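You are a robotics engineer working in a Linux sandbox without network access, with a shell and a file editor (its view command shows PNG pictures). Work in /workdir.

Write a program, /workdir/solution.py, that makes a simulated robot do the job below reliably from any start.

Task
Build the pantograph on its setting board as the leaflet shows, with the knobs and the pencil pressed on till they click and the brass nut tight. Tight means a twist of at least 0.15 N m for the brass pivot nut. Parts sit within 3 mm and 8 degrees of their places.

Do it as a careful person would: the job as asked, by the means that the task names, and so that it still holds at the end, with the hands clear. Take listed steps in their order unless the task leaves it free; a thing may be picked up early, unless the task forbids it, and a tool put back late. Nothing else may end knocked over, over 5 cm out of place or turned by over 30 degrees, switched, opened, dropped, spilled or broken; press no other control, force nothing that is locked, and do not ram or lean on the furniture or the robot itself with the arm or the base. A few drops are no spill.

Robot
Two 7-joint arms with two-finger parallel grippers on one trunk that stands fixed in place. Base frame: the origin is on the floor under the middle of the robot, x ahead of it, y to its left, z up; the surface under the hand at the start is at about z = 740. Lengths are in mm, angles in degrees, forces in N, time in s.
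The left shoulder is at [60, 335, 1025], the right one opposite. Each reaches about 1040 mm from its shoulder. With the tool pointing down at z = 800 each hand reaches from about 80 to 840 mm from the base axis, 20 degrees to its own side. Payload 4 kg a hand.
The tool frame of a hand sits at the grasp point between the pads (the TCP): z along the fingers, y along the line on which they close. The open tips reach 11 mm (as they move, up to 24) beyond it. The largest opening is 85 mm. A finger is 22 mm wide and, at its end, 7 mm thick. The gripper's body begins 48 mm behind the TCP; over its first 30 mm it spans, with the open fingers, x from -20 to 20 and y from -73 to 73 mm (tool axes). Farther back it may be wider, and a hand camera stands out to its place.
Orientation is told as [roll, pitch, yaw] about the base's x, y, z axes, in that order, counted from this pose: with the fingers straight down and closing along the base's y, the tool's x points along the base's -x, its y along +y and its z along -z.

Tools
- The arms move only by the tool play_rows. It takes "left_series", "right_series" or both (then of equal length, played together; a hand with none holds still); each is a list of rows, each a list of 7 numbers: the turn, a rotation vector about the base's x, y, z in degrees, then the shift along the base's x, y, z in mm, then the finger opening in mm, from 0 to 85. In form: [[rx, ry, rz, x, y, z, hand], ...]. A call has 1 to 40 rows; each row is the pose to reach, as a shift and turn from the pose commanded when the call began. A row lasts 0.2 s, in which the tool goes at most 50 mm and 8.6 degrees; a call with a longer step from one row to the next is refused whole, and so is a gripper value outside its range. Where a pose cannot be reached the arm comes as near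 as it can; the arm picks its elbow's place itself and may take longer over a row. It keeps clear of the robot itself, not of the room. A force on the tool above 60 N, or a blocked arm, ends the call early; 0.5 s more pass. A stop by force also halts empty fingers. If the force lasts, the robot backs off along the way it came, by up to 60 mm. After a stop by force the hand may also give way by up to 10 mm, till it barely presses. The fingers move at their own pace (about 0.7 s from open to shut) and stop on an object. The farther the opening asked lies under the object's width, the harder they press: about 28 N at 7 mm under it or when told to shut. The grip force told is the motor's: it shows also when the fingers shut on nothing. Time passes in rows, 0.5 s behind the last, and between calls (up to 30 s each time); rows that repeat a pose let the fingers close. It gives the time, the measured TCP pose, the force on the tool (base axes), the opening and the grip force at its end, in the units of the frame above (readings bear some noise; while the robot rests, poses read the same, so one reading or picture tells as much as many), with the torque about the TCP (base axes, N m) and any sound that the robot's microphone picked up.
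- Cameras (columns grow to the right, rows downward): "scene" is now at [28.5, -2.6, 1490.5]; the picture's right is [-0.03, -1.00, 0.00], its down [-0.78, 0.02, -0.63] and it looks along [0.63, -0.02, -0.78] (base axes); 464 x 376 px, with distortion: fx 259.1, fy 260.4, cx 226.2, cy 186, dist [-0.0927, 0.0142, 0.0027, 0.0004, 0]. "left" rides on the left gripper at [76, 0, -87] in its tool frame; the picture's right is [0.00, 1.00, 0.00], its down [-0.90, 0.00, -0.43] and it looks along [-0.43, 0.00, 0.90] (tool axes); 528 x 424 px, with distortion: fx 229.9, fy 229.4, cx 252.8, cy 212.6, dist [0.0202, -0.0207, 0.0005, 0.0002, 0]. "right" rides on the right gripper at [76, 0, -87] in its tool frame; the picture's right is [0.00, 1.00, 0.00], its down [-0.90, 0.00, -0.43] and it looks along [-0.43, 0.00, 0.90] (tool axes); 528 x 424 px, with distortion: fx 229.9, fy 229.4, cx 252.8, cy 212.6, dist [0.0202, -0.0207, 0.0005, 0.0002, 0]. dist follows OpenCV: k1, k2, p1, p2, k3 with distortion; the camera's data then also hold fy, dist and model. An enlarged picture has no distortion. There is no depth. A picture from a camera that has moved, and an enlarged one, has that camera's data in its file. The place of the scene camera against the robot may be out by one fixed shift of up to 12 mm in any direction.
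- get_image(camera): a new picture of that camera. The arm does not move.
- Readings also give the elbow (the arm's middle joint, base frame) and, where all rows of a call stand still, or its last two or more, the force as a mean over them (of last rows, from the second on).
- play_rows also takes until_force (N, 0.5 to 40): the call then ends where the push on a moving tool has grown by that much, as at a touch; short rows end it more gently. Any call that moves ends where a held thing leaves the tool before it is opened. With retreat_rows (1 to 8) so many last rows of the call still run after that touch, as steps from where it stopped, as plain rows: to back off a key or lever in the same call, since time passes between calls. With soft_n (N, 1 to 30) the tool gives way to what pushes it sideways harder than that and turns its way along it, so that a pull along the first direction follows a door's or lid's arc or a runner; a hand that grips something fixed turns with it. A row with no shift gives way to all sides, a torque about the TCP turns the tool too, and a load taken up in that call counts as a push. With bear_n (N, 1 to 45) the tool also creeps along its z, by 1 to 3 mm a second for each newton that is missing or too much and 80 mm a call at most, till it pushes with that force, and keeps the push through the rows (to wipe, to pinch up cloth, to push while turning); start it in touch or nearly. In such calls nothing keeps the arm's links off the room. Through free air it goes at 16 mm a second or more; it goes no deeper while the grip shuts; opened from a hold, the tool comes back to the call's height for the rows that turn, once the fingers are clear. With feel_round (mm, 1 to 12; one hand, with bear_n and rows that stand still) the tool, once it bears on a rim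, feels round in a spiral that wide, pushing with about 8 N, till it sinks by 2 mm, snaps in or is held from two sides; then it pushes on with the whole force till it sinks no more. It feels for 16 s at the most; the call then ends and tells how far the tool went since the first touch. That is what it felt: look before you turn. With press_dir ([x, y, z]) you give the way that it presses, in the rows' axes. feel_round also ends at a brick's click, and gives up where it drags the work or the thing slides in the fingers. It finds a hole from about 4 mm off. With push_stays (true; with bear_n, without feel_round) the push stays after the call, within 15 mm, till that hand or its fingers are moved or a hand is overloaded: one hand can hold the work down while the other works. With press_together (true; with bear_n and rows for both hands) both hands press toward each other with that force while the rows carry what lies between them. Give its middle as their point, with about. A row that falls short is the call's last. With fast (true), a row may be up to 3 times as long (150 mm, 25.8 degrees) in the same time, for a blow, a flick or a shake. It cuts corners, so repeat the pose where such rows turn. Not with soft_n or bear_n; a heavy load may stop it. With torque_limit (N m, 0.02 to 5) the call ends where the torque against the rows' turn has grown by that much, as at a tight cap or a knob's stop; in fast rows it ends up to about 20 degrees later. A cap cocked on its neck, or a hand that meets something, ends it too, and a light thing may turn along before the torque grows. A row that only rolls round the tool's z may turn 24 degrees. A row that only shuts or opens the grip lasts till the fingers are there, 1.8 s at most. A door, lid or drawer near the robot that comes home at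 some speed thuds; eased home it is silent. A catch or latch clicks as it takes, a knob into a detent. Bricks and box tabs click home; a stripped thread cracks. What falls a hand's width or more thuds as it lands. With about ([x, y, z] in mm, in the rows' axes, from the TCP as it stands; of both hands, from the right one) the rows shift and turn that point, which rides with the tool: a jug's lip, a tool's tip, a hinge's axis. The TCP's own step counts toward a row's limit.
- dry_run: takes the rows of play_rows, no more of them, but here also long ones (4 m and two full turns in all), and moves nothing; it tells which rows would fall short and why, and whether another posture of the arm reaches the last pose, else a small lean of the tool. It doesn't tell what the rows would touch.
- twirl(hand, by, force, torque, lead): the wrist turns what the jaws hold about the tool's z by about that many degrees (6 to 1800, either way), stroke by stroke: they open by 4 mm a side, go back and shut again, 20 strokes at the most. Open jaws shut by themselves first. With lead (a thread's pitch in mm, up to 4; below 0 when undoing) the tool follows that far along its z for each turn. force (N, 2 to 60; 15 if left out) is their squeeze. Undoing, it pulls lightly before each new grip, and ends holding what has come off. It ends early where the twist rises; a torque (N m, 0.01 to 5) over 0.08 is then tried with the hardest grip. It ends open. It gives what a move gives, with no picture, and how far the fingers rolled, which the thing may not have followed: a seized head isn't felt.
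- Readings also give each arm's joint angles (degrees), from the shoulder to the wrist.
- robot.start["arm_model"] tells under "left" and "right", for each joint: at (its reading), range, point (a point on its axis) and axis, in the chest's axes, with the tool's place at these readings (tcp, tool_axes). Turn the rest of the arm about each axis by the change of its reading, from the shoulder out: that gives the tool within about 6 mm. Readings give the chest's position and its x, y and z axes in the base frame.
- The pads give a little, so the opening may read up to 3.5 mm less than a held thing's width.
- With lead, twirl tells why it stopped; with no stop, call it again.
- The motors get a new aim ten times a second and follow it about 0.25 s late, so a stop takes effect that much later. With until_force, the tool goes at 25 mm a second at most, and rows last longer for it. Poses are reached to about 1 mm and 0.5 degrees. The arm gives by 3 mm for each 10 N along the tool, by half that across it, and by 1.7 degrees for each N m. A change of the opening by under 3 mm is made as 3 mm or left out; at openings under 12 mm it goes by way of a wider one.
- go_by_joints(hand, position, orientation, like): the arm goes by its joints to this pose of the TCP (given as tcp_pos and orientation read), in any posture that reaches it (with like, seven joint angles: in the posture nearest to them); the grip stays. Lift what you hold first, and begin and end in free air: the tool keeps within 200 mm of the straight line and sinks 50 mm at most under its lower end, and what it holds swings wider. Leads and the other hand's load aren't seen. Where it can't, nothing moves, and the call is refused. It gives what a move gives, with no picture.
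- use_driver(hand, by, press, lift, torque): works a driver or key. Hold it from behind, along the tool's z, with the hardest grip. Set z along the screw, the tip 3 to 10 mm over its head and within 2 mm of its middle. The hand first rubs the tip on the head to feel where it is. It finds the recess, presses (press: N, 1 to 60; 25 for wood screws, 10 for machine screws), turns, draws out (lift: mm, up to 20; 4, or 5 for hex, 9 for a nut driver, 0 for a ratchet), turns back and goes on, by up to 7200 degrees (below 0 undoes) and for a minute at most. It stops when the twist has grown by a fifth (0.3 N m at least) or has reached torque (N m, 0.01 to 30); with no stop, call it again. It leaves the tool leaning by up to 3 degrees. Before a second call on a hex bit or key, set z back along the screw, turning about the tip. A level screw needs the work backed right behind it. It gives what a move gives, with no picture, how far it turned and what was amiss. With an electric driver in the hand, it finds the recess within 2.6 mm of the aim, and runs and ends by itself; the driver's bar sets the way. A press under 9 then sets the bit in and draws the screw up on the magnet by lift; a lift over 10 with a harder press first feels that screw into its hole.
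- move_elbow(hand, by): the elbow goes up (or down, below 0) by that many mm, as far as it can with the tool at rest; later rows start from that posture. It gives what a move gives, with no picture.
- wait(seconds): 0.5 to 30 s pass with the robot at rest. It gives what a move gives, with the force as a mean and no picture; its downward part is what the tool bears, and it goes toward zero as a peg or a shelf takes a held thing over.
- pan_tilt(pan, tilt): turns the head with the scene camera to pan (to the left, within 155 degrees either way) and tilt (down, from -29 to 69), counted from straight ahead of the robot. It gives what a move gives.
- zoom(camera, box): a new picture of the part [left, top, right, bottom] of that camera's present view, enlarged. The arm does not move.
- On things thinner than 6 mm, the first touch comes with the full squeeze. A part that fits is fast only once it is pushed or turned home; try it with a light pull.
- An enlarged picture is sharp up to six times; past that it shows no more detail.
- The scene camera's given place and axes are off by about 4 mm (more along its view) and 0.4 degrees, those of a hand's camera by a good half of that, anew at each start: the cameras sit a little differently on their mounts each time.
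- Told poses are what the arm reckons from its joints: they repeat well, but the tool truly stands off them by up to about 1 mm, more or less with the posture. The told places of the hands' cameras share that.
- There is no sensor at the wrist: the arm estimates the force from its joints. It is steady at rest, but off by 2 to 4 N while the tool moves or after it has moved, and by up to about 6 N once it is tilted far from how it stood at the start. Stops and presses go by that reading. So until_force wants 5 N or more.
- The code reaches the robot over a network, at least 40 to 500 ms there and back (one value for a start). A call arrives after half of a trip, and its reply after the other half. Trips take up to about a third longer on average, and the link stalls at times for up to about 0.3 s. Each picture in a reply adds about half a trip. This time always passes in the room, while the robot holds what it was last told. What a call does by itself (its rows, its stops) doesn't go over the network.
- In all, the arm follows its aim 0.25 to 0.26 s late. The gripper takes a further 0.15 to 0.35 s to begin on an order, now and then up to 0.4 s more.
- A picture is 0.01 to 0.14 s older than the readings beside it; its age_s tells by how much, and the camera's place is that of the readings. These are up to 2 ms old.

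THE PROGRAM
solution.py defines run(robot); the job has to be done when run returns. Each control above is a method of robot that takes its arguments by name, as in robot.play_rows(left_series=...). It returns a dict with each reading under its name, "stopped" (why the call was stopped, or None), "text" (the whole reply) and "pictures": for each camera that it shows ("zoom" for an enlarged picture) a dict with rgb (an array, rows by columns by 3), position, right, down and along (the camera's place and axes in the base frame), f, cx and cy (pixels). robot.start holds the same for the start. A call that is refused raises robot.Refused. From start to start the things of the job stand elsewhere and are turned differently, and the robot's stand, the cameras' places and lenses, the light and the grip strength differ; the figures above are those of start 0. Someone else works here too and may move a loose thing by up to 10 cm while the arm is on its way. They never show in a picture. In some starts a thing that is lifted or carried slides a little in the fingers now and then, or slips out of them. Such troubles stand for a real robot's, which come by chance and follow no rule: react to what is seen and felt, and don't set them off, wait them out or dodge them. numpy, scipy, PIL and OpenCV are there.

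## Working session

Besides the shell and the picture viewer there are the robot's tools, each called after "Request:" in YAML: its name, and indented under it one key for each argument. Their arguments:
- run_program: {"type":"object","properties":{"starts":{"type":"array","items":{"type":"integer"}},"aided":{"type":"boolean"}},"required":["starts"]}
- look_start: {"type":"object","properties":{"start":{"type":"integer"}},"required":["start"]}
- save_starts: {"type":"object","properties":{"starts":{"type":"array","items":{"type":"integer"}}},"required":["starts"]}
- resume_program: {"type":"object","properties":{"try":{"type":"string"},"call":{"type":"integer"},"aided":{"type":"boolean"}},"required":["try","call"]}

Start 0 reads:
time: 0.0
left_tcp_pos: [521.0, 154.6, 1007.8]
left_orientation: [0.1, -0.1, -0.1]
left_ft_force: [0.0, 0.0, 0.0]
left_torque: [0.0, 0.0, 0.0]
left_gripper_width: 85.1
left_grip_force: 0.2
left_joint angles: [1.4, 30.6, -32.6, 77.6, 16.5, 76.5, 145.9]
left_elbow: [271.0, 331.0, 1389.0]
right_tcp_pos: [476.5, -262.0, 1077.8]
right_orientation: [0.1, -0.1, 0.1]
right_ft_force: [0.0, 0.0, 0.0]
right_torque: [0.0, 0.0, 0.0]
right_gripper_width: 85.1
right_grip_force: 0.0
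right_joint angles: [-35.5, 34.4, -79.9, 81.3, 33.8, 91.4, 138.8]
right_elbow: [242.9, -474.1, 1375.0]
chest position: [-0.0, 0.0, 1024.9]
chest axes: [[1.0, 0.0004, 0.0], [-0.0004, 1.0, 0.0], [0.0, 0.0, 1.0]]
head pan, tilt: [-1.8, 50.9]
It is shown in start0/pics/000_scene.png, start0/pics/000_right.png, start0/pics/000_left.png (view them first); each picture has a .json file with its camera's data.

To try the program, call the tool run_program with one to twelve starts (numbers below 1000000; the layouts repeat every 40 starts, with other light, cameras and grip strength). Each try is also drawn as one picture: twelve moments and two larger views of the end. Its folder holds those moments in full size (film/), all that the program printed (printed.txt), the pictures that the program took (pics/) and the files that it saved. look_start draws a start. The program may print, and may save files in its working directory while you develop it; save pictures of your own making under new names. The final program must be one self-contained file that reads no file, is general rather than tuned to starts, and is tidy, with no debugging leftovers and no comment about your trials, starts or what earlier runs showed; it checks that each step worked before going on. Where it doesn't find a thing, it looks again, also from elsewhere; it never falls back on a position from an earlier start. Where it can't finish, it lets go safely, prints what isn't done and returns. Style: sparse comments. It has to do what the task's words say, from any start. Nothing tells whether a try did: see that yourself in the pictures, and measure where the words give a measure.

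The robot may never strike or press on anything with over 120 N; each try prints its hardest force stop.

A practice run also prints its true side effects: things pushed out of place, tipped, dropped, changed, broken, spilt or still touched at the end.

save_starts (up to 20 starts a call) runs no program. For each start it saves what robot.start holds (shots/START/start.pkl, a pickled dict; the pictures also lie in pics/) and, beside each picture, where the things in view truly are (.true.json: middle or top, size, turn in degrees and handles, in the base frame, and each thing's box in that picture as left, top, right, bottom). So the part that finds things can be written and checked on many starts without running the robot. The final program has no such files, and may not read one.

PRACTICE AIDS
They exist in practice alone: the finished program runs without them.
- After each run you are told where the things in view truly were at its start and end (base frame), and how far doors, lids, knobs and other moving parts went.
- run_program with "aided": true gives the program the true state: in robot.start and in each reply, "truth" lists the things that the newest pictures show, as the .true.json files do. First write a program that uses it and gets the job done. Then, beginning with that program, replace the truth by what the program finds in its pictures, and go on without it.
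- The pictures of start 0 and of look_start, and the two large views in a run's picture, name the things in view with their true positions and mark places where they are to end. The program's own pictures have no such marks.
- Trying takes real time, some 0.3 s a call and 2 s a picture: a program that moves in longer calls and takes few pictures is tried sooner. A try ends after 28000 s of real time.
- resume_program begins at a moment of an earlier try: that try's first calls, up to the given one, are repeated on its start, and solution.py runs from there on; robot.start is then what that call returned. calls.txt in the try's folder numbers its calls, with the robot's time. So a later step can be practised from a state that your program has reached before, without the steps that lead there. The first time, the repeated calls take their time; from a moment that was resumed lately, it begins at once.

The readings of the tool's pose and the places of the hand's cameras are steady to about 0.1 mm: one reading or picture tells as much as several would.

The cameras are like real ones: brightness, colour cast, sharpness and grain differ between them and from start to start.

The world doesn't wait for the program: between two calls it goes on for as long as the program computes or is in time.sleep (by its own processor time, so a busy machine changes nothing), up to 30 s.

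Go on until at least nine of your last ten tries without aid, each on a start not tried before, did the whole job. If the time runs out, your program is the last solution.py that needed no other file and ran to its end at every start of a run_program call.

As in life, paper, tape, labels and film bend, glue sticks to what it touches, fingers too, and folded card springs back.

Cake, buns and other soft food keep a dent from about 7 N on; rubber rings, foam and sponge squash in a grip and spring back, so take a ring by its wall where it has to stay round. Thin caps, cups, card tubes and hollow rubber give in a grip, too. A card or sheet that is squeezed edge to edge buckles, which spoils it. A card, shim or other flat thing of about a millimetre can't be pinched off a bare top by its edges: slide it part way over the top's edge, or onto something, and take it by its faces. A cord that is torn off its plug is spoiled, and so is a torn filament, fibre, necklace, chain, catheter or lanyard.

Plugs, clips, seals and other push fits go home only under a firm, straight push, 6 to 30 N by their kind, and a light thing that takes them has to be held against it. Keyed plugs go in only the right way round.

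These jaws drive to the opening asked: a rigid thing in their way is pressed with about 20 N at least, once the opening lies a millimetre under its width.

```bash
cd /workdir; ls -laR . | head -50; cat start0/pics/*.json; nproc; free -g; python3 -c "import numpy, scipy, cv2, PIL; print(numpy.__version__, scipy.__version__, cv2.__version__, PIL.__version__)"
```

```text
.:
total 16
drwxr-xr-x  4 agent agent 4096 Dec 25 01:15 .
drwxr-xr-x 22 root  root  4096 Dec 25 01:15 ..
drwxr-xr-x  2 agent agent 4096 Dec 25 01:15 pics
drwxr-xr-x  3 agent agent 4096 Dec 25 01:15 start0

./pics:
total 8
drwxr-xr-x 2 agent agent 4096 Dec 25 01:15 .
drwxr-xr-x 4 agent agent 4096 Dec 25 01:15 ..

./start0:
total 12
drwxr-xr-x 3 agent agent 4096 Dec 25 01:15 .
drwxr-xr-x 4 agent agent 4096 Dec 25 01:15 ..
drwxr-xr-x 2 agent agent 4096 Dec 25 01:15 pics

./start0/pics:
total 856
drwxr-xr-x 2 agent agent   4096 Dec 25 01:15 .
drwxr-xr-x 3 agent agent   4096 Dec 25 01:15 ..
-rw-r--r-- 1 agent agent    270 Jan  1  1970 000_left.json
-rw-r--r-- 1 agent agent 312688 Jan  1  1970 000_left.png
-rw-r--r-- 1 agent agent    271 Jan  1  1970 000_right.json
-rw-r--r-- 1 agent agent 264030 Jan  1  1970 000_right.png
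-rw-r--r-- 1 agent agent    272 Jan  1  1970 000_scene.json
-rw-r--r-- 1 agent agent 273874 Jan  1  1970 000_scene.png
{"position": [445.1, 154.7, 1095.6], "right": [0.0018, 1.0, 0.0002], "down": [0.902, -0.0017, 0.4317], "along": [0.4317, -0.0006, -0.902], "f": 229.9, "cx": 252.8, "cy": 212.6, "fy": 229.4, "dist": [0.0202, -0.0207, 0.0005, 0.0002, 0], "model": "radial", "age_s": 0.041}{"position": [399.8, -263.1, 1165.3], "right": [-0.0013, 1.0, 0.0003], "down": [0.9018, 0.001, 0.4321], "along": [0.4321, 0.0008, -0.9018], "f": 229.9, "cx": 252.8, "cy": 212.6, "fy": 229.4, "dist": [0.0202, -0.0207, 0.0005, 0.0002, 0], "model": "radial", "age_s": 0.037}{"position": [28.5, -2.6, 1490.5], "right": [-0.0315, -0.9995, 0.0], "down": [-0.7757, 0.0244, -0.6307], "along": [0.6304, -0.0199, -0.776], "f": 259.1, "cx": 226.2, "cy": 186.0, "fy": 260.4, "dist": [-0.0927, 0.0142, 0.0027, 0.0004, 0], "model": "radial", "age_s": 0.041}2
               total        used        free      shared  buff/cache   available
Mem:               3           0           3           0           0           3
Swap:              0           0           0
2.3.5 1.16.1 4.12.0 12.3.0
```

View /workdir/start0/pics/000_scene.png

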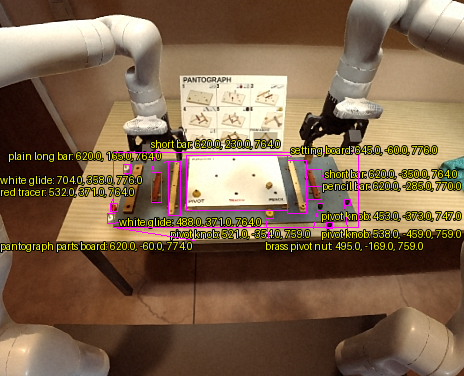

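View /workdir/start0/pics/000_right.png

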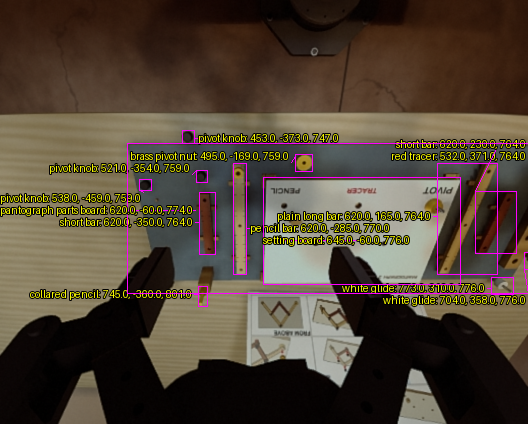

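View /workdir/start0/pics/000_left.png

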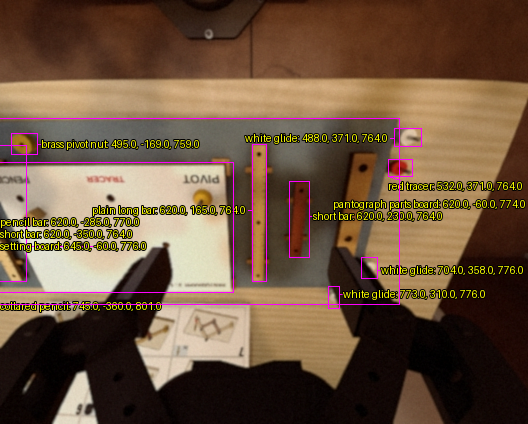

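Request:
save_starts:
  starts: [0,1,2,3,4,5,6,7,8,9,10,11,12,13,14,15,16,17,18,19]

```text
shots/0: start.pkl, pics/000_scene.true.json, pics/000_right.true.json, pics/000_left.true.json
shots/1: start.pkl, pics/000_scene.true.json, pics/000_right.true.json, pics/000_left.true.json
shots/2: start.pkl, pics/000_scene.true.json, pics/000_right.true.json, pics/000_left.true.json
shots/3: start.pkl, pics/000_scene.true.json, pics/000_right.true.json, pics/000_left.true.json
shots/4: start.pkl, pics/000_scene.true.json, pics/000_right.true.json, pics/000_left.true.json
shots/5: start.pkl, pics/000_scene.true.json, pics/000_right.true.json, pics/000_left.true.json
shots/6: start.pkl, pics/000_scene.true.json, pics/000_right.true.json, pics/000_left.true.json
shots/7: start.pkl, pics/000_scene.true.json, pics/000_right.true.json, pics/000_left.true.json
shots/8: start.pkl, pics/000_scene.true.json, pics/000_right.true.json, pics/000_left.true.json
shots/9: start.pkl, pics/000_scene.true.json, pics/000_right.true.json, pics/000_left.true.json
shots/10: start.pkl, pics/000_scene.true.json, pics/000_right.true.json, pics/000_left.true.json
shots/11: start.pkl, pics/000_scene.true.json, pics/000_right.true.json, pics/000_left.true.json
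shots/12: start.pkl, pics/000_scene.true.json, pics/000_right.true.json, pics/000_left.true.json
shots/13: start.pkl, pics/000_scene.true.json, pics/000_right.true.json, pics/000_left.true.json
shots/14: start.pkl, pics/000_scene.true.json, pics/000_right.true.json, pics/000_left.true.json
shots/15: start.pkl, pics/000_scene.true.json, pics/000_right.true.json, pics/000_left.true.json
shots/16: start.pkl, pics/000_scene.true.json, pics/000_right.true.json, pics/000_left.true.json
shots/17: start.pkl, pics/000_scene.true.json, pics/000_right.true.json, pics/000_left.true.json
shots/18: start.pkl, pics/000_scene.true.json, pics/000_right.true.json, pics/000_left.true.json
shots/19: start.pkl, pics/000_scene.true.json, pics/000_right.true.json, pics/000_left.true.json
```

```bash
cd /workdir; cat > solution.py <<'EOF'
import numpy as np
from PIL import Image
def run(robot):
    print(robot.start.keys())
    print(robot.start['text'])
    print(robot.start.get('truth'))
    print(robot.start['arm_model'])
    for i,box in enumerate([[170,65,300,165],[175,70,240,120],[230,70,295,120],[175,105,240,155],[230,105,295,155],[100,140,230,240],[230,140,360,240],[180,140,300,230]]):
        r=robot.zoom(camera='scene',box=box)
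        print(r['text'])
        print({k:v for k,v in r['pictures']['zoom'].items() if k!='rgb'}, r['pictures']['zoom']['rgb'].shape)
EOF
```

```text
(no output)
```

Request:
run_program:
  starts: [0]
  aided: true

```text
start 0: the program ran to its end; ended at 3 s after 8 calls; force stops 0; side effects: none; picture: runs/002_start0/film.png
truly, at the start (base frame, mm): white glide middle [704.0, 358.0, 776.0], turned -150.0 degrees; white glide middle [773.0, 310.0, 776.0], turned -28.0 degrees; red tracer middle [532.0, 371.0, 764.0], turned 73.0 degrees; white glide middle [488.0, 371.0, 764.0], turned -18.0 degrees; plain long bar middle [620.0, 165.0, 764.0], turned -180.0 degrees; short bar middle [620.0, 230.0, 764.0], turned -180.0 degrees; pencil bar middle [620.0, -285.0, 770.0], turned -180.0 degrees; short bar middle [620.0, -350.0, 764.0], turned -180.0 degrees; pivot knob middle [453.0, -373.0, 747.0], turned 131.0 degrees; pivot knob middle [538.0, -459.0, 759.0], turned -115.0 degrees; pivot knob middle [521.0, -354.0, 759.0], turned 135.0 degrees; brass pivot nut middle [495.0, -169.0, 759.0], turned 80.0 degrees; collared pencil middle [745.0, -360.0, 801.0], turned -90.0 degrees; pantograph parts board middle [620.0, -60.0, 774.0], turned -90.0 degrees; setting board middle [645.0, -60.0, 776.0], turned -90.0 degrees
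truly, at the end (base frame, mm): white glide middle [704.0, 358.0, 776.0], turned -150.0 degrees; white glide middle [773.0, 310.0, 776.0], turned -28.0 degrees; red tracer middle [532.0, 371.0, 764.0], turned 73.0 degrees; white glide middle [488.0, 371.0, 764.0], turned -18.0 degrees; plain long bar middle [620.0, 165.0, 764.0], turned -180.0 degrees; short bar middle [620.0, 230.0, 764.0], turned -180.0 degrees; pencil bar middle [620.0, -285.0, 770.0], turned -180.0 degrees; short bar middle [620.0, -350.0, 764.0], turned -180.0 degrees; pivot knob middle [453.0, -373.0, 747.0], turned 131.0 degrees; pivot knob middle [538.0, -459.0, 759.0], turned -115.0 degrees; pivot knob middle [521.0, -354.0, 759.0], turned 135.0 degrees; brass pivot nut middle [495.0, -169.0, 759.0], turned 80.0 degrees; collared pencil middle [745.0, -360.0, 801.0], turned -90.0 degrees; pantograph parts board middle [620.0, -60.0, 774.0], turned -90.0 degrees; setting board middle [645.0, -60.0, 776.0], turned -90.0 degrees
, False, False, False], 'tcp': [476.4, -262.0, 53.2], 'tool_axes': [[-1.0, -0.0007, -0.0022], [-0.0007, 1.0, 0.0015], [0.0022, 0.0015, -1.0]]}}
3.47 times; it has an f, cx and cy of its own
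{'position': array([  28.5,   -2.7, 1490.5]), 'right': array([-0.0319, -0.9995,  0.    ]), 'down': array([-0.7757,  0.0248, -0.6307]), 'along': array([ 0.6304, -0.0201, -0.776 ]), 'f': 898.1, 'cx': 200.2, 'cy': 441.8, 'age_s': 0.048} (380, 464, 3)
6.97 times; it has an f, cx and cy of its own
{'position': array([  28.5,   -2.7, 1490.5]), 'right': array([-0.0319, -0.9995,  0.    ]), 'down': array([-0.7757,  0.0247, -0.6307]), 'along': array([ 0.6304, -0.0201, -0.776 ]), 'f': 1805.2, 'cx': 365.7, 'cy': 833.7, 'age_s': 0.041} (380, 464, 3)
6.93 times; it has an f, cx and cy of its own
{'position': array([  28.5,   -2.7, 1490.5]), 'right': array([-0.0319, -0.9995,  0.    ]), 'down': array([-0.7757,  0.0247, -0.6307]), 'along': array([ 0.6304, -0.0201, -0.776 ]), 'f': 1795.0, 'cx': -26.3, 'cy': 831.3, 'age_s': 0.025} (380, 464, 3)
7.05 times; it has an f, cx and cy of its own
{'position': array([  28.5,   -2.7, 1490.5]), 'right': array([-0.0319, -0.9995,  0.    ]), 'down': array([-0.7757,  0.0247, -0.6307]), 'along': array([ 0.6304, -0.0201, -0.776 ]), 'f': 1826.0, 'cx': 365.9, 'cy': 587.7, 'age_s': 0.019} (380, 464, 3)
7.01 times; it has an f, cx and cy of its own
{'position': array([  28.5,   -2.7, 1490.5]), 'right': array([-0.0319, -0.9995,  0.    ]), 'down': array([-0.7757,  0.0247, -0.6307]), 'along': array([ 0.6304, -0.0201, -0.776 ]), 'f': 1815.6, 'cx': -26.6, 'cy': 586.1, 'age_s': 0.022} (380, 464, 3)
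3.48 times; it has an f, cx and cy of its own
{'position': array([  28.5,   -2.7, 1490.5]), 'right': array([-0.0319, -0.9995,  0.    ]), 'down': array([-0.7757,  0.0247, -0.6307]), 'along': array([ 0.6304, -0.0201, -0.776 ]), 'f': 900.7, 'cx': 450.8, 'cy': 176.6, 'age_s': 0.039} (380, 464, 3)
3.47 times; it has an f, cx and cy of its own
{'position': array([  28.5,   -2.7, 1490.5]), 'right': array([-0.0319, -0.9995,  0.    ]), 'down': array([-0.7757,  0.0247, -0.6307]), 'along': array([ 0.6304, -0.0201, -0.776 ]), 'f': 898.1, 'cx': -13.2, 'cy': 176.7, 'age_s': 0.023} (380, 464, 3)
3.83 times; it has an f, cx and cy of its own
{'position': array([  28.5,   -2.7, 1490.5]), 'right': array([-0.0319, -0.9995,  0.    ]), 'down': array([-0.7757,  0.0247, -0.6307]), 'along': array([ 0.6304, -0.0201, -0.776 ]), 'f': 992.1, 'cx': 178.1, 'cy': 194.4, 'age_s': 0.016} (380, 464, 3)
```

```bash
cd /workdir; ls -R runs/002_start0; head -c 6000 runs/002_start0/printed.txt; cat shots/0/pics/000_scene.true.json; cat runs/002_start0/calls.txt
```

```text
runs/002_start0:
calls.txt
film
film.png
pics
printed.txt
solution.py

runs/002_start0/film:
00_0s.png
01_0s.png
02_0s.png
03_0s.png
04_0s.png
05_0s.png
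06_3s.png
07_3s.png
08_3s.png
09_3s.png
10_3s.png
11_3s.png

runs/002_start0/pics:
000_left.json
000_left.png
000_right.json
000_right.png
000_scene.json
000_scene.png
001_zoom.json
001_zoom.png
002_zoom.json
002_zoom.png
003_zoom.json
003_zoom.png
004_zoom.json
004_zoom.png
005_zoom.json
005_zoom.png
006_zoom.json
006_zoom.png
007_zoom.json
007_zoom.png
008_zoom.json
008_zoom.png
dict_keys(['stopped', 'text', 'time', 'left_tcp_pos', 'left_orientation', 'left_ft_force', 'left_torque', 'left_gripper_width', 'left_grip_force', 'left_joint angles', 'left_elbow', 'right_tcp_pos', 'right_orientation', 'right_ft_force', 'right_torque', 'right_gripper_width', 'right_grip_force', 'right_joint angles', 'right_elbow', 'chest position', 'chest axes', 'head pan, tilt', 'truth', 'pictures', 'arm_model'])
time: 0.0
left_tcp_pos: [521.0, 154.6, 1007.8]
left_orientation: [0.1, -0.1, -0.1]
left_ft_force: [0.0, 0.0, 0.0]
left_torque: [0.0, 0.0, 0.0]
left_gripper_width: 85.1
left_grip_force: 0.2
left_joint angles: [1.4, 30.6, -32.6, 77.6, 16.5, 76.5, 145.9]
left_elbow: [271.0, 331.0, 1389.0]
right_tcp_pos: [476.5, -262.0, 1077.8]
right_orientation: [0.1, -0.1, 0.1]
right_ft_force: [0.0, 0.0, 0.0]
right_torque: [0.0, 0.0, 0.0]
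right_gripper_width: 85.1
right_grip_force: 0.0
right_joint angles: [-35.5, 34.4, -79.9, 81.3, 33.8, 91.4, 138.8]
right_elbow: [242.9, -474.1, 1375.0]
chest position: [-0.0, 0.0, 1024.9]
chest axes: [[1.0, 0.0004, 0.0], [-0.0004, 1.0, 0.0], [0.0, 0.0, 1.0]]
head pan, tilt: [-1.8, 50.9]
[{'name': 'white glide', 'centre': [704.0, 358.0, 776.0], 'size': [22.0, 22.0, 48.0], 'yaw': -150.0, 'tilt': 0, 'foot_top_z': [752.0, 800.0]}, {'name': 'white glide', 'centre': [773.0, 310.0, 776.0], 'size': [22.0, 22.0, 48.0], 'yaw': -28.0, 'tilt': 0, 'foot_top_z': [752.0, 800.0]}, {'name': 'red tracer', 'centre': [532.0, 371.0, 764.0], 'size': [22.0, 22.0, 48.0], 'yaw': 73.0, 'tilt': 0, 'foot_top_z': [740.0, 789.0]}, {'name': 'white glide', 'centre': [488.0, 371.0, 764.0], 'size': [22.0, 22.0, 48.0], 'yaw': -18.0, 'tilt': 0, 'foot_top_z': [740.0, 788.0]}, {'name': 'plain long bar', 'centre': [620.0, 165.0, 764.0], 'size': [246.0, 20.0, 8.0], 'yaw': -180.0, 'tilt': 0, 'foot_top_z': [760.0, 768.0]}, {'name': 'short bar', 'centre': [620.0, 230.0, 764.0], 'size': [136.0, 20.0, 8.0], 'yaw': -180.0, 'tilt': 0, 'foot_top_z': [760.0, 768.0]}, {'name': 'pencil bar', 'centre': [620.0, -285.0, 770.0], 'size': [246.0, 20.0, 20.0], 'yaw': -180.0, 'tilt': 0, 'foot_top_z': [760.0, 780.0]}, {'name': 'short bar', 'centre': [620.0, -350.0, 764.0], 'size': [136.0, 20.0, 8.0], 'yaw': -180.0, 'tilt': 0, 'foot_top_z': [760.0, 768.0]}, {'name': 'pivot knob', 'centre': [453.0, -373.0, 747.0], 'size': [18.0, 18.0, 14.0], 'yaw': 131.0, 'tilt': 0, 'foot_top_z': [740.0, 754.0]}, {'name': 'pivot knob', 'centre': [538.0, -459.0, 759.0], 'size': [18.0, 18.0, 14.0], 'yaw': -115.0, 'tilt': 0, 'foot_top_z': [752.0, 766.0]}, {'name': 'pivot knob', 'centre': [521.0, -354.0, 759.0], 'size': [18.0, 18.0, 14.0], 'yaw': 135.0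, 'tilt': 0, 'foot_top_z': [752.0, 766.0]}, {'name': 'brass pivot nut', 'centre': [495.0, -169.0, 759.0], 'size': [28.0, 27.0, 14.0], 'yaw': 80.0, 'tilt': 0, 'foot_top_z': [752.0, 766.0]}, {'name': 'collared pencil', 'centre': [745.0, -360.0, 801.0], 'size': [14.0, 14.0, 93.0], 'yaw': -90.0, 'tilt': 0, 'foot_top_z': [755.0, 848.0]}, {'name': 'pantograph parts board', 'centre': [620.0, -60.0, 774.0], 'size': [840.0, 310.0, 68.0], 'yaw': -90.0, 'tilt': 0, 'foot_top_z': [740.0, 808.0]}, {'name': 'setting board', 'centre': [645.0, -60.0, 776.0], 'size': [350.0, 240.0, 48.0], 'yaw': -90.0, 'tilt': 0, 'foot_top_z': [752.0, 800.0]}]
{'left': {'at': [1.4, 30.55, -32.63, 77.6, 16.49, 76.49, 145.91], 'range': [[-175.0, 175.0], [-126.0, 126.0], [-175.0, 175.0], [2.0, 145.0], [-175.0, 175.0], [-117.0, 117.0], [-175.0, 175.0]], 'point': [[60.0, 330.0, -128.4], [60.1, 335.4, 0.0], [167.2, 339.1, 181.2], [271.0, 331.2, 364.1], [435.6, 212.1, 317.2], [520.7, 154.0, 292.5], [520.8, 154.2, 125.1]], 'axis': [[0.0, 0.0, -1.0], [0.0244, 0.9997, 0.0], [0.5082, -0.0124, 0.8612], [0.4847, 0.8306, -0.2741], [0.8044, -0.5463, -0.2333], [0.5622, 0.827, 0.002], [0.0014, 0.0015, -1.0]], 'slides': [False, False, False, False, False, False, False], 'tcp': [521.0, 154.4, -17.0], 'tool_axes': [[-1.0, 0.0021, -0.0014], [0.0021, 1.0, 0.0015], [0.0014, 0.0015, -1.0]]}, 'right': {'at': [-35.52, 34.42, -79.89, 81.28, 33.84, 91.39, 138.8], 'range': [[-175.0, 175.0], [-126.0, 126.0], [-175.0, 175.0], [2.0, 145.0], [-175.0, 175.0], [-117.0, 117.0], [-175.0, 175.0]], 'point': [[60.0, -330.0, -128.4], [56.9, -334.4, 0.0], [150.0, -408.7, 173.5], [243.2, -473.8, 350.6], [396.3, -332.6, 359.8], [475.8, -262.6, 362.7], [476.1, -262.2, 195.2]], 'axis': [[0.0, 0.0, 1.0], [0.581, 0.8139, 0.0], [-0.4601, 0.3284, -0.8249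], [-0.5589, 0.6148, 0.5565], [-0.7517, -0.659, -0.027], [-0.6592, 0.7519, -0.0003], [-0.0022, -0.0015, 1.0]], 'slides': [False, False, False, False, False, False, False], 'tcp': [476.4, -262.0, 53.2], 'tool_axes': [[-1.0, -0.0007, -0.0022], [-0.0007, 1.0, 0.0015], [0.0022, 0.0015, -1.0]]}}
3.47 times; it has an f, cx and cy of its own
{'position': array([  28.5,   -2.7, 1490.5]), 'right': array([-0.0319, -0.9995,  0.    ]), 'down': array([-0.7757,  0.0248, -0.6307]), 'along': array([ 0.6304, -0.0201, -0.776 ]), 'f': 898.1, 'cx': 200.2, 'cy': 441.8, 'age_s': 0.048} (380, 464, 3)
6.97 times; it has an f, cx and cy of its own
{'position': array([  28.5,   -2.7, 1490.5]), 'right': array([-0.0319, -0.9995,  0.    ]), 'down': array([-0.7757,  0.0247, -0.6307]), 'along': array([ 0.6304, -0.0201, -0.776 ]), 'f': 1805.2, 'cx': 365.7, 'cy': 833.7, 'age_s': 0.041} (380, 464, 3)
6.93 times; it has an f, cx and cy of its own
{'position': array([  28.5,   -2.7, 1490.5]), 'right': array([-0.0319, -0.9995,  0.    ]), 'down': array([-0.7757,  0.0247, -0.6307]), 'along': array([ 0.6304, -0.0201, -0.776 ]), 'f': 1795.0, 'cx': -26.3, 'cy': 831.3, 'age_s': 0.025} (380, 464, 3)
7.05 times; it has an f, cx and cy of its own
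{'position': array([  28.5,   -2.7, 1490.5]), 'right': array([-0.0319, -0.9995,  0.    ]), 'down': array([-0.7757,  0.0247, -0.6307]), 'along': array([ 0.6304, -0.0201, -0.776 ]), 'f': 1826.0, 'cx': 365.9, 'cy': 587.7, 'age_s': 0.019} (380, 464, 3)
7.01 times; it has an f, cx and cy of its own
{'position': array([  28.5,   -2.7, 149{"time_s": 0.0, "things": [{"name": "white glide", "centre": [704.0, 358.0, 776.0], "size": [22.0, 22.0, 48.0], "yaw": -150.0, "tilt": 0, "foot_top_z": [752.0, 800.0], "box": [123, 164, 130, 173]}, {"name": "white glide", "centre": [773.0, 310.0, 776.0], "size": [22.0, 22.0, 48.0], "yaw": -28.0, "tilt": 0, "foot_top_z": [752.0, 800.0]}, {"name": "red tracer", "centre": [532.0, 371.0, 764.0], "size": [22.0, 22.0, 48.0], "yaw": 73.0, "tilt": 0, "foot_top_z": [740.0, 789.0], "box": [110, 203, 117, 211]}, {"name": "white glide", "centre": [488.0, 371.0, 764.0], "size": [22.0, 22.0, 48.0], "yaw": -18.0, "tilt": 0, "foot_top_z": [740.0, 788.0], "box": [107, 213, 115, 223]}, {"name": "plain long bar", "centre": [620.0, 165.0, 764.0], "size": [246.0, 20.0, 8.0], "yaw": -180.0, "tilt": 0, "foot_top_z": [760.0, 768.0], "box": [168, 161, 180, 215]}, {"name": "short bar", "centre": [620.0, 230.0, 764.0], "size": [136.0, 20.0, 8.0], "yaw": -180.0, "tilt": 0, "foot_top_z": [760.0, 768.0], "box": [151, 172, 161, 202]}, {"name": "pencil bar", "centre": [620.0, -285.0, 770.0], "size": [246.0, 20.0, 20.0], "yaw": -180.0, "tilt": 0, "foot_top_z": [760.0, 780.0], "box": [287, 160, 306, 213]}, {"name": "short bar", "centre": [620.0, -350.0, 764.0], "size": [136.0, 20.0, 8.0], "yaw": -180.0, "tilt": 0, "foot_top_z": [760.0, 768.0], "box": [306, 169, 321, 199]}, {"name": "pivot knob", "centre": [453.0, -373.0, 747.0], "size": [18.0, 18.0, 14.0], "yaw": 131.0, "tilt":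 0, "foot_top_z": [740.0, 754.0], "box": [326, 222, 332, 228]}, {"name": "pivot knob", "centre": [538.0, -459.0, 759.0], "size": [18.0, 18.0, 14.0], "yaw": -115.0, "tilt": 0, "foot_top_z": [752.0, 766.0], "box": [344, 199, 350, 205]}, {"name": "pivot knob", "centre": [521.0, -354.0, 759.0], "size": [18.0, 18.0, 14.0], "yaw": 135.0, "tilt": 0, "foot_top_z": [752.0, 766.0], "box": [317, 203, 323, 210]}, {"name": "brass pivot nut", "centre": [495.0, -169.0, 759.0], "size": [28.0, 27.0, 14.0], "yaw": 80.0, "tilt": 0, "foot_top_z": [752.0, 766.0], "box": [265, 210, 273, 218]}, {"name": "collared pencil", "centre": [745.0, -360.0, 801.0], "size": [14.0, 14.0, 93.0], "yaw": -90.0, "tilt": 0, "foot_top_z": [755.0, 848.0]}, {"name": "pantograph parts board", "centre": [620.0, -60.0, 774.0], "size": [840.0, 310.0, 68.0], "yaw": -90.0, "tilt": 0, "foot_top_z": [740.0, 808.0], "box": [113, 152, 358, 227]}, {"name": "setting board", "centre": [645.0, -60.0, 776.0], "size": [350.0, 240.0, 48.0], "yaw": -90.0, "tilt": 0, "foot_top_z": [752.0, 800.0], "box": [186, 155, 287, 210]}]}1 0.1 s zoom
2 0.5 s zoom
3 0.8 s zoom
4 1.2 s zoom
5 1.6 s zoom
6 1.9 s zoom
7 2.3 s zoom
8 2.6 s zoom
```

```bash
cd /workdir; mkdir -p tools view; cat > tools/mont.py <<'EOF'
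import sys
from PIL import Image, ImageDraw
# mont.py out cols scale files...
out=sys.argv[1]; cols=int(sys.argv[2]); sc=float(sys.argv[3]); fs=sys.argv[4:]
ims=[Image.open(f).convert('RGB') for f in fs]
ims=[i.resize((int(i.width*sc),int(i.height*sc)),Image.LANCZOS) for i in ims]
w=max(i.width for i in ims); h=max(i.height for i in ims)
rows=(len(ims)+cols-1)//cols
M=Image.new('RGB',(w*cols,h*rows))
for k,i in enumerate(ims):
    ImageDraw.Draw(i).text((3,3),'/'.join(fs[k].split('/')[-3:]),fill=(0,255,255))
    M.paste(i,((k%cols)*w,(k//cols)*h))
M.save(out)
EOF
python3 tools/mont.py view/a.png 2 1.7 runs/002_start0/pics/00[2-5]_zoom.png; python3 tools/mont.py view/b.png 2 1.7 runs/002_start0/pics/00[1678]_zoom.png
```

```text
(no output)
```

View /workdir/view/a.png

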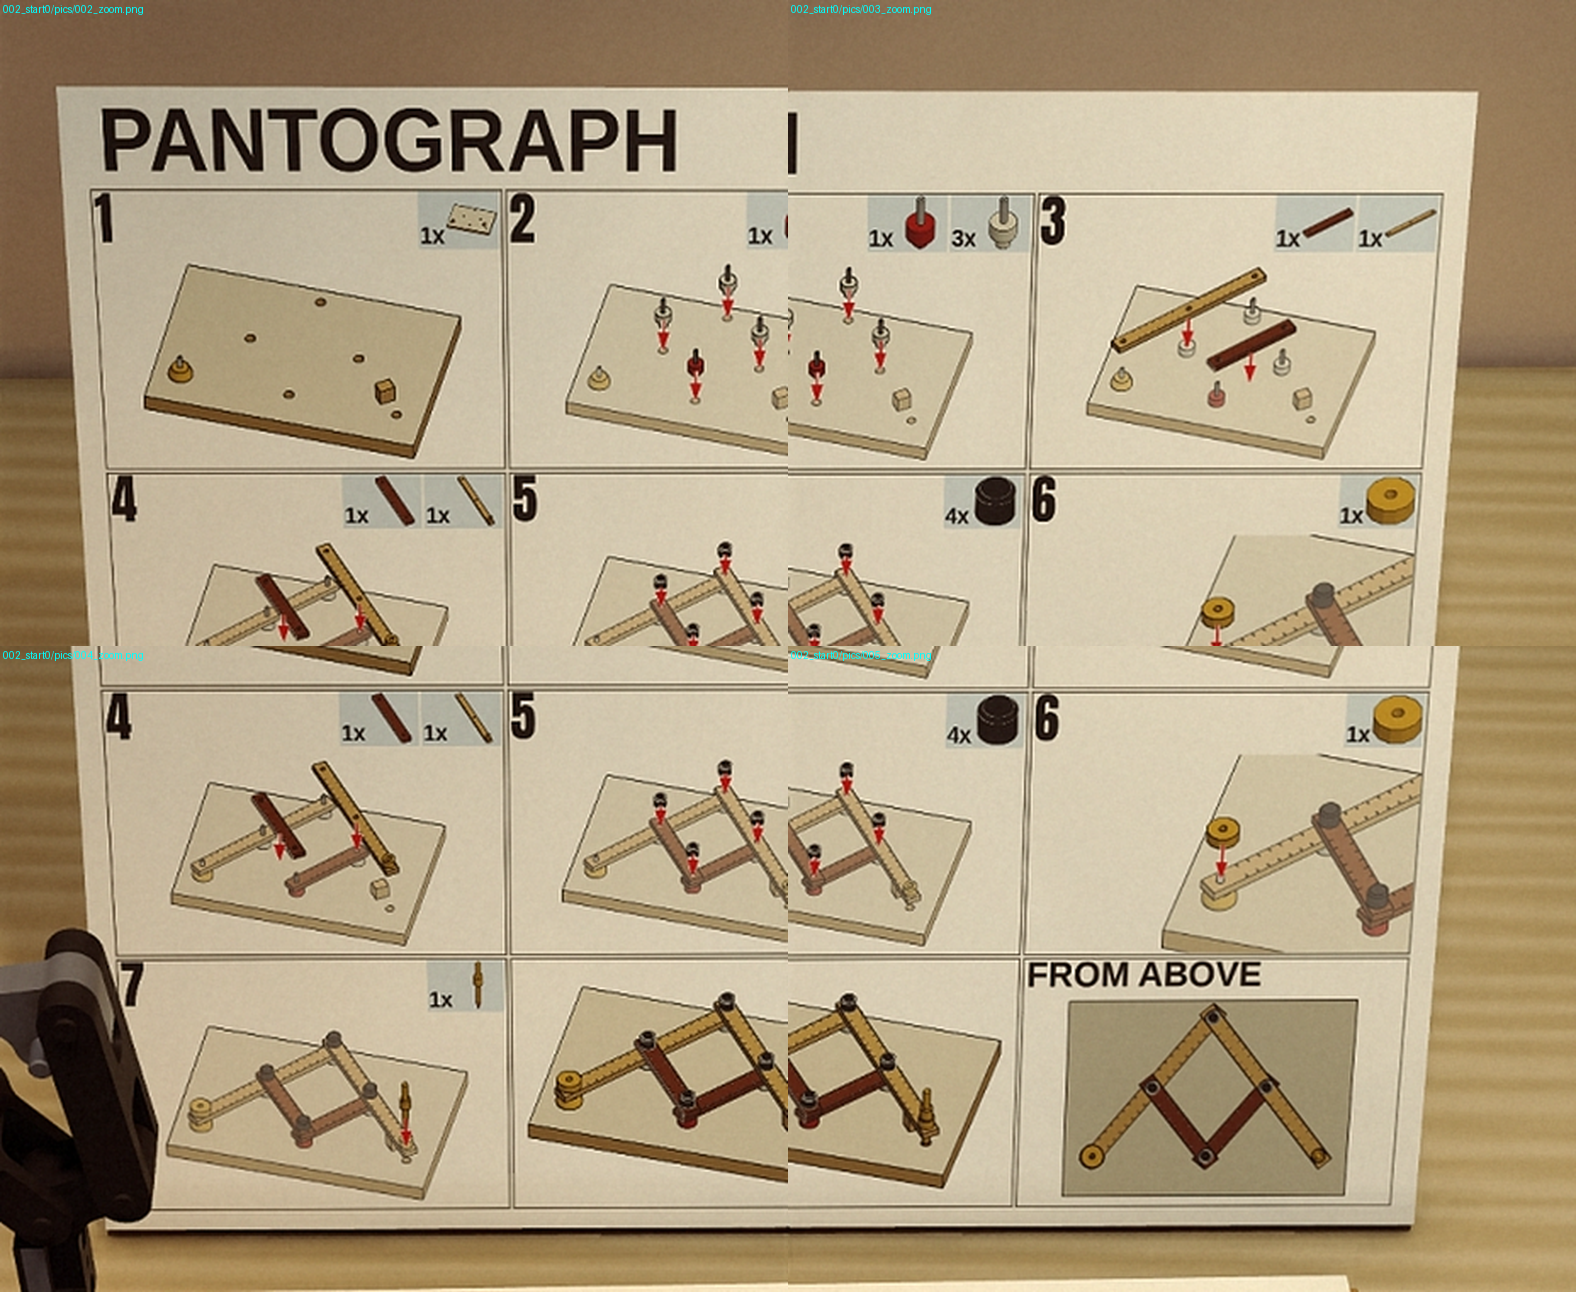

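View /workdir/view/b.png

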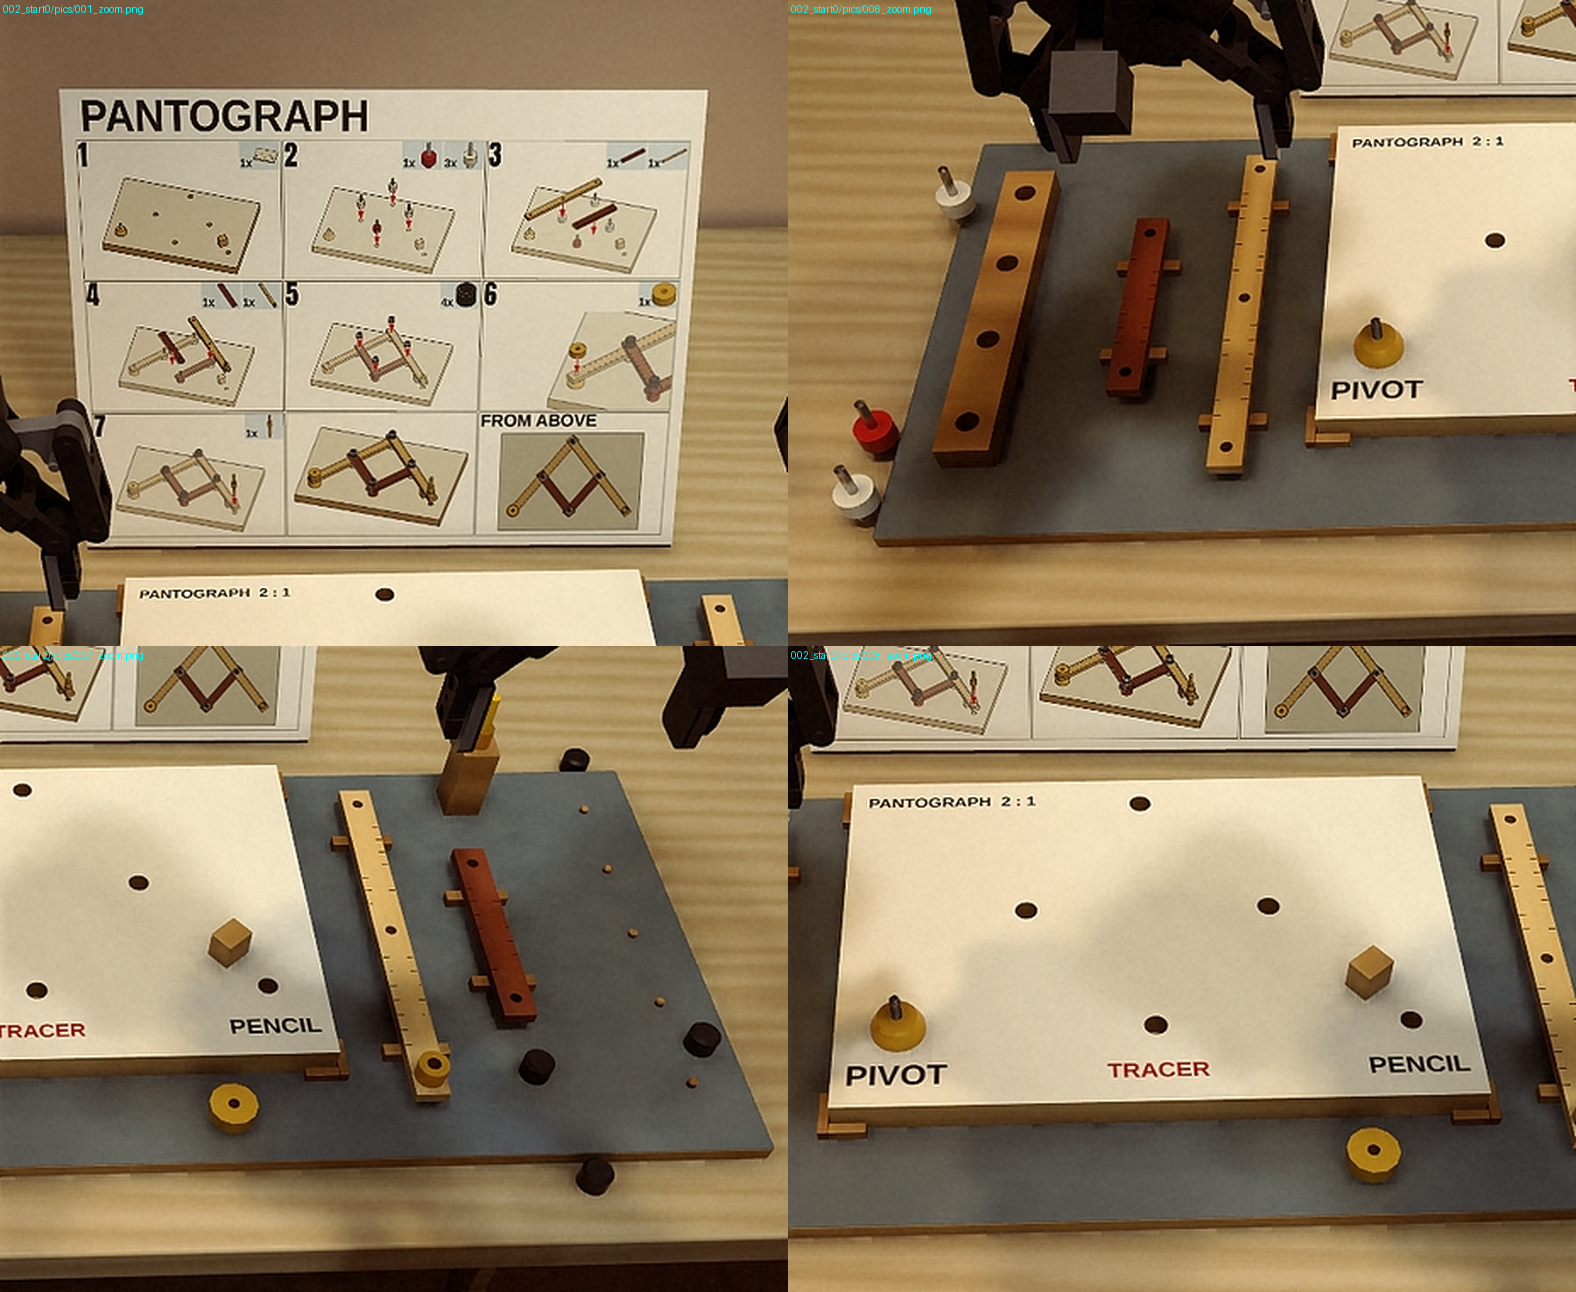

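Request:
save_starts:
  starts: [20,21,22,23]

```text
shots/20: start.pkl, pics/000_scene.true.json, pics/000_right.true.json, pics/000_left.true.json
shots/21: start.pkl, pics/000_scene.true.json, pics/000_right.true.json, pics/000_left.true.json
shots/22: start.pkl, pics/000_scene.true.json, pics/000_right.true.json, pics/000_left.true.json
shots/23: start.pkl, pics/000_scene.true.json, pics/000_right.true.json, pics/000_left.true.json
```

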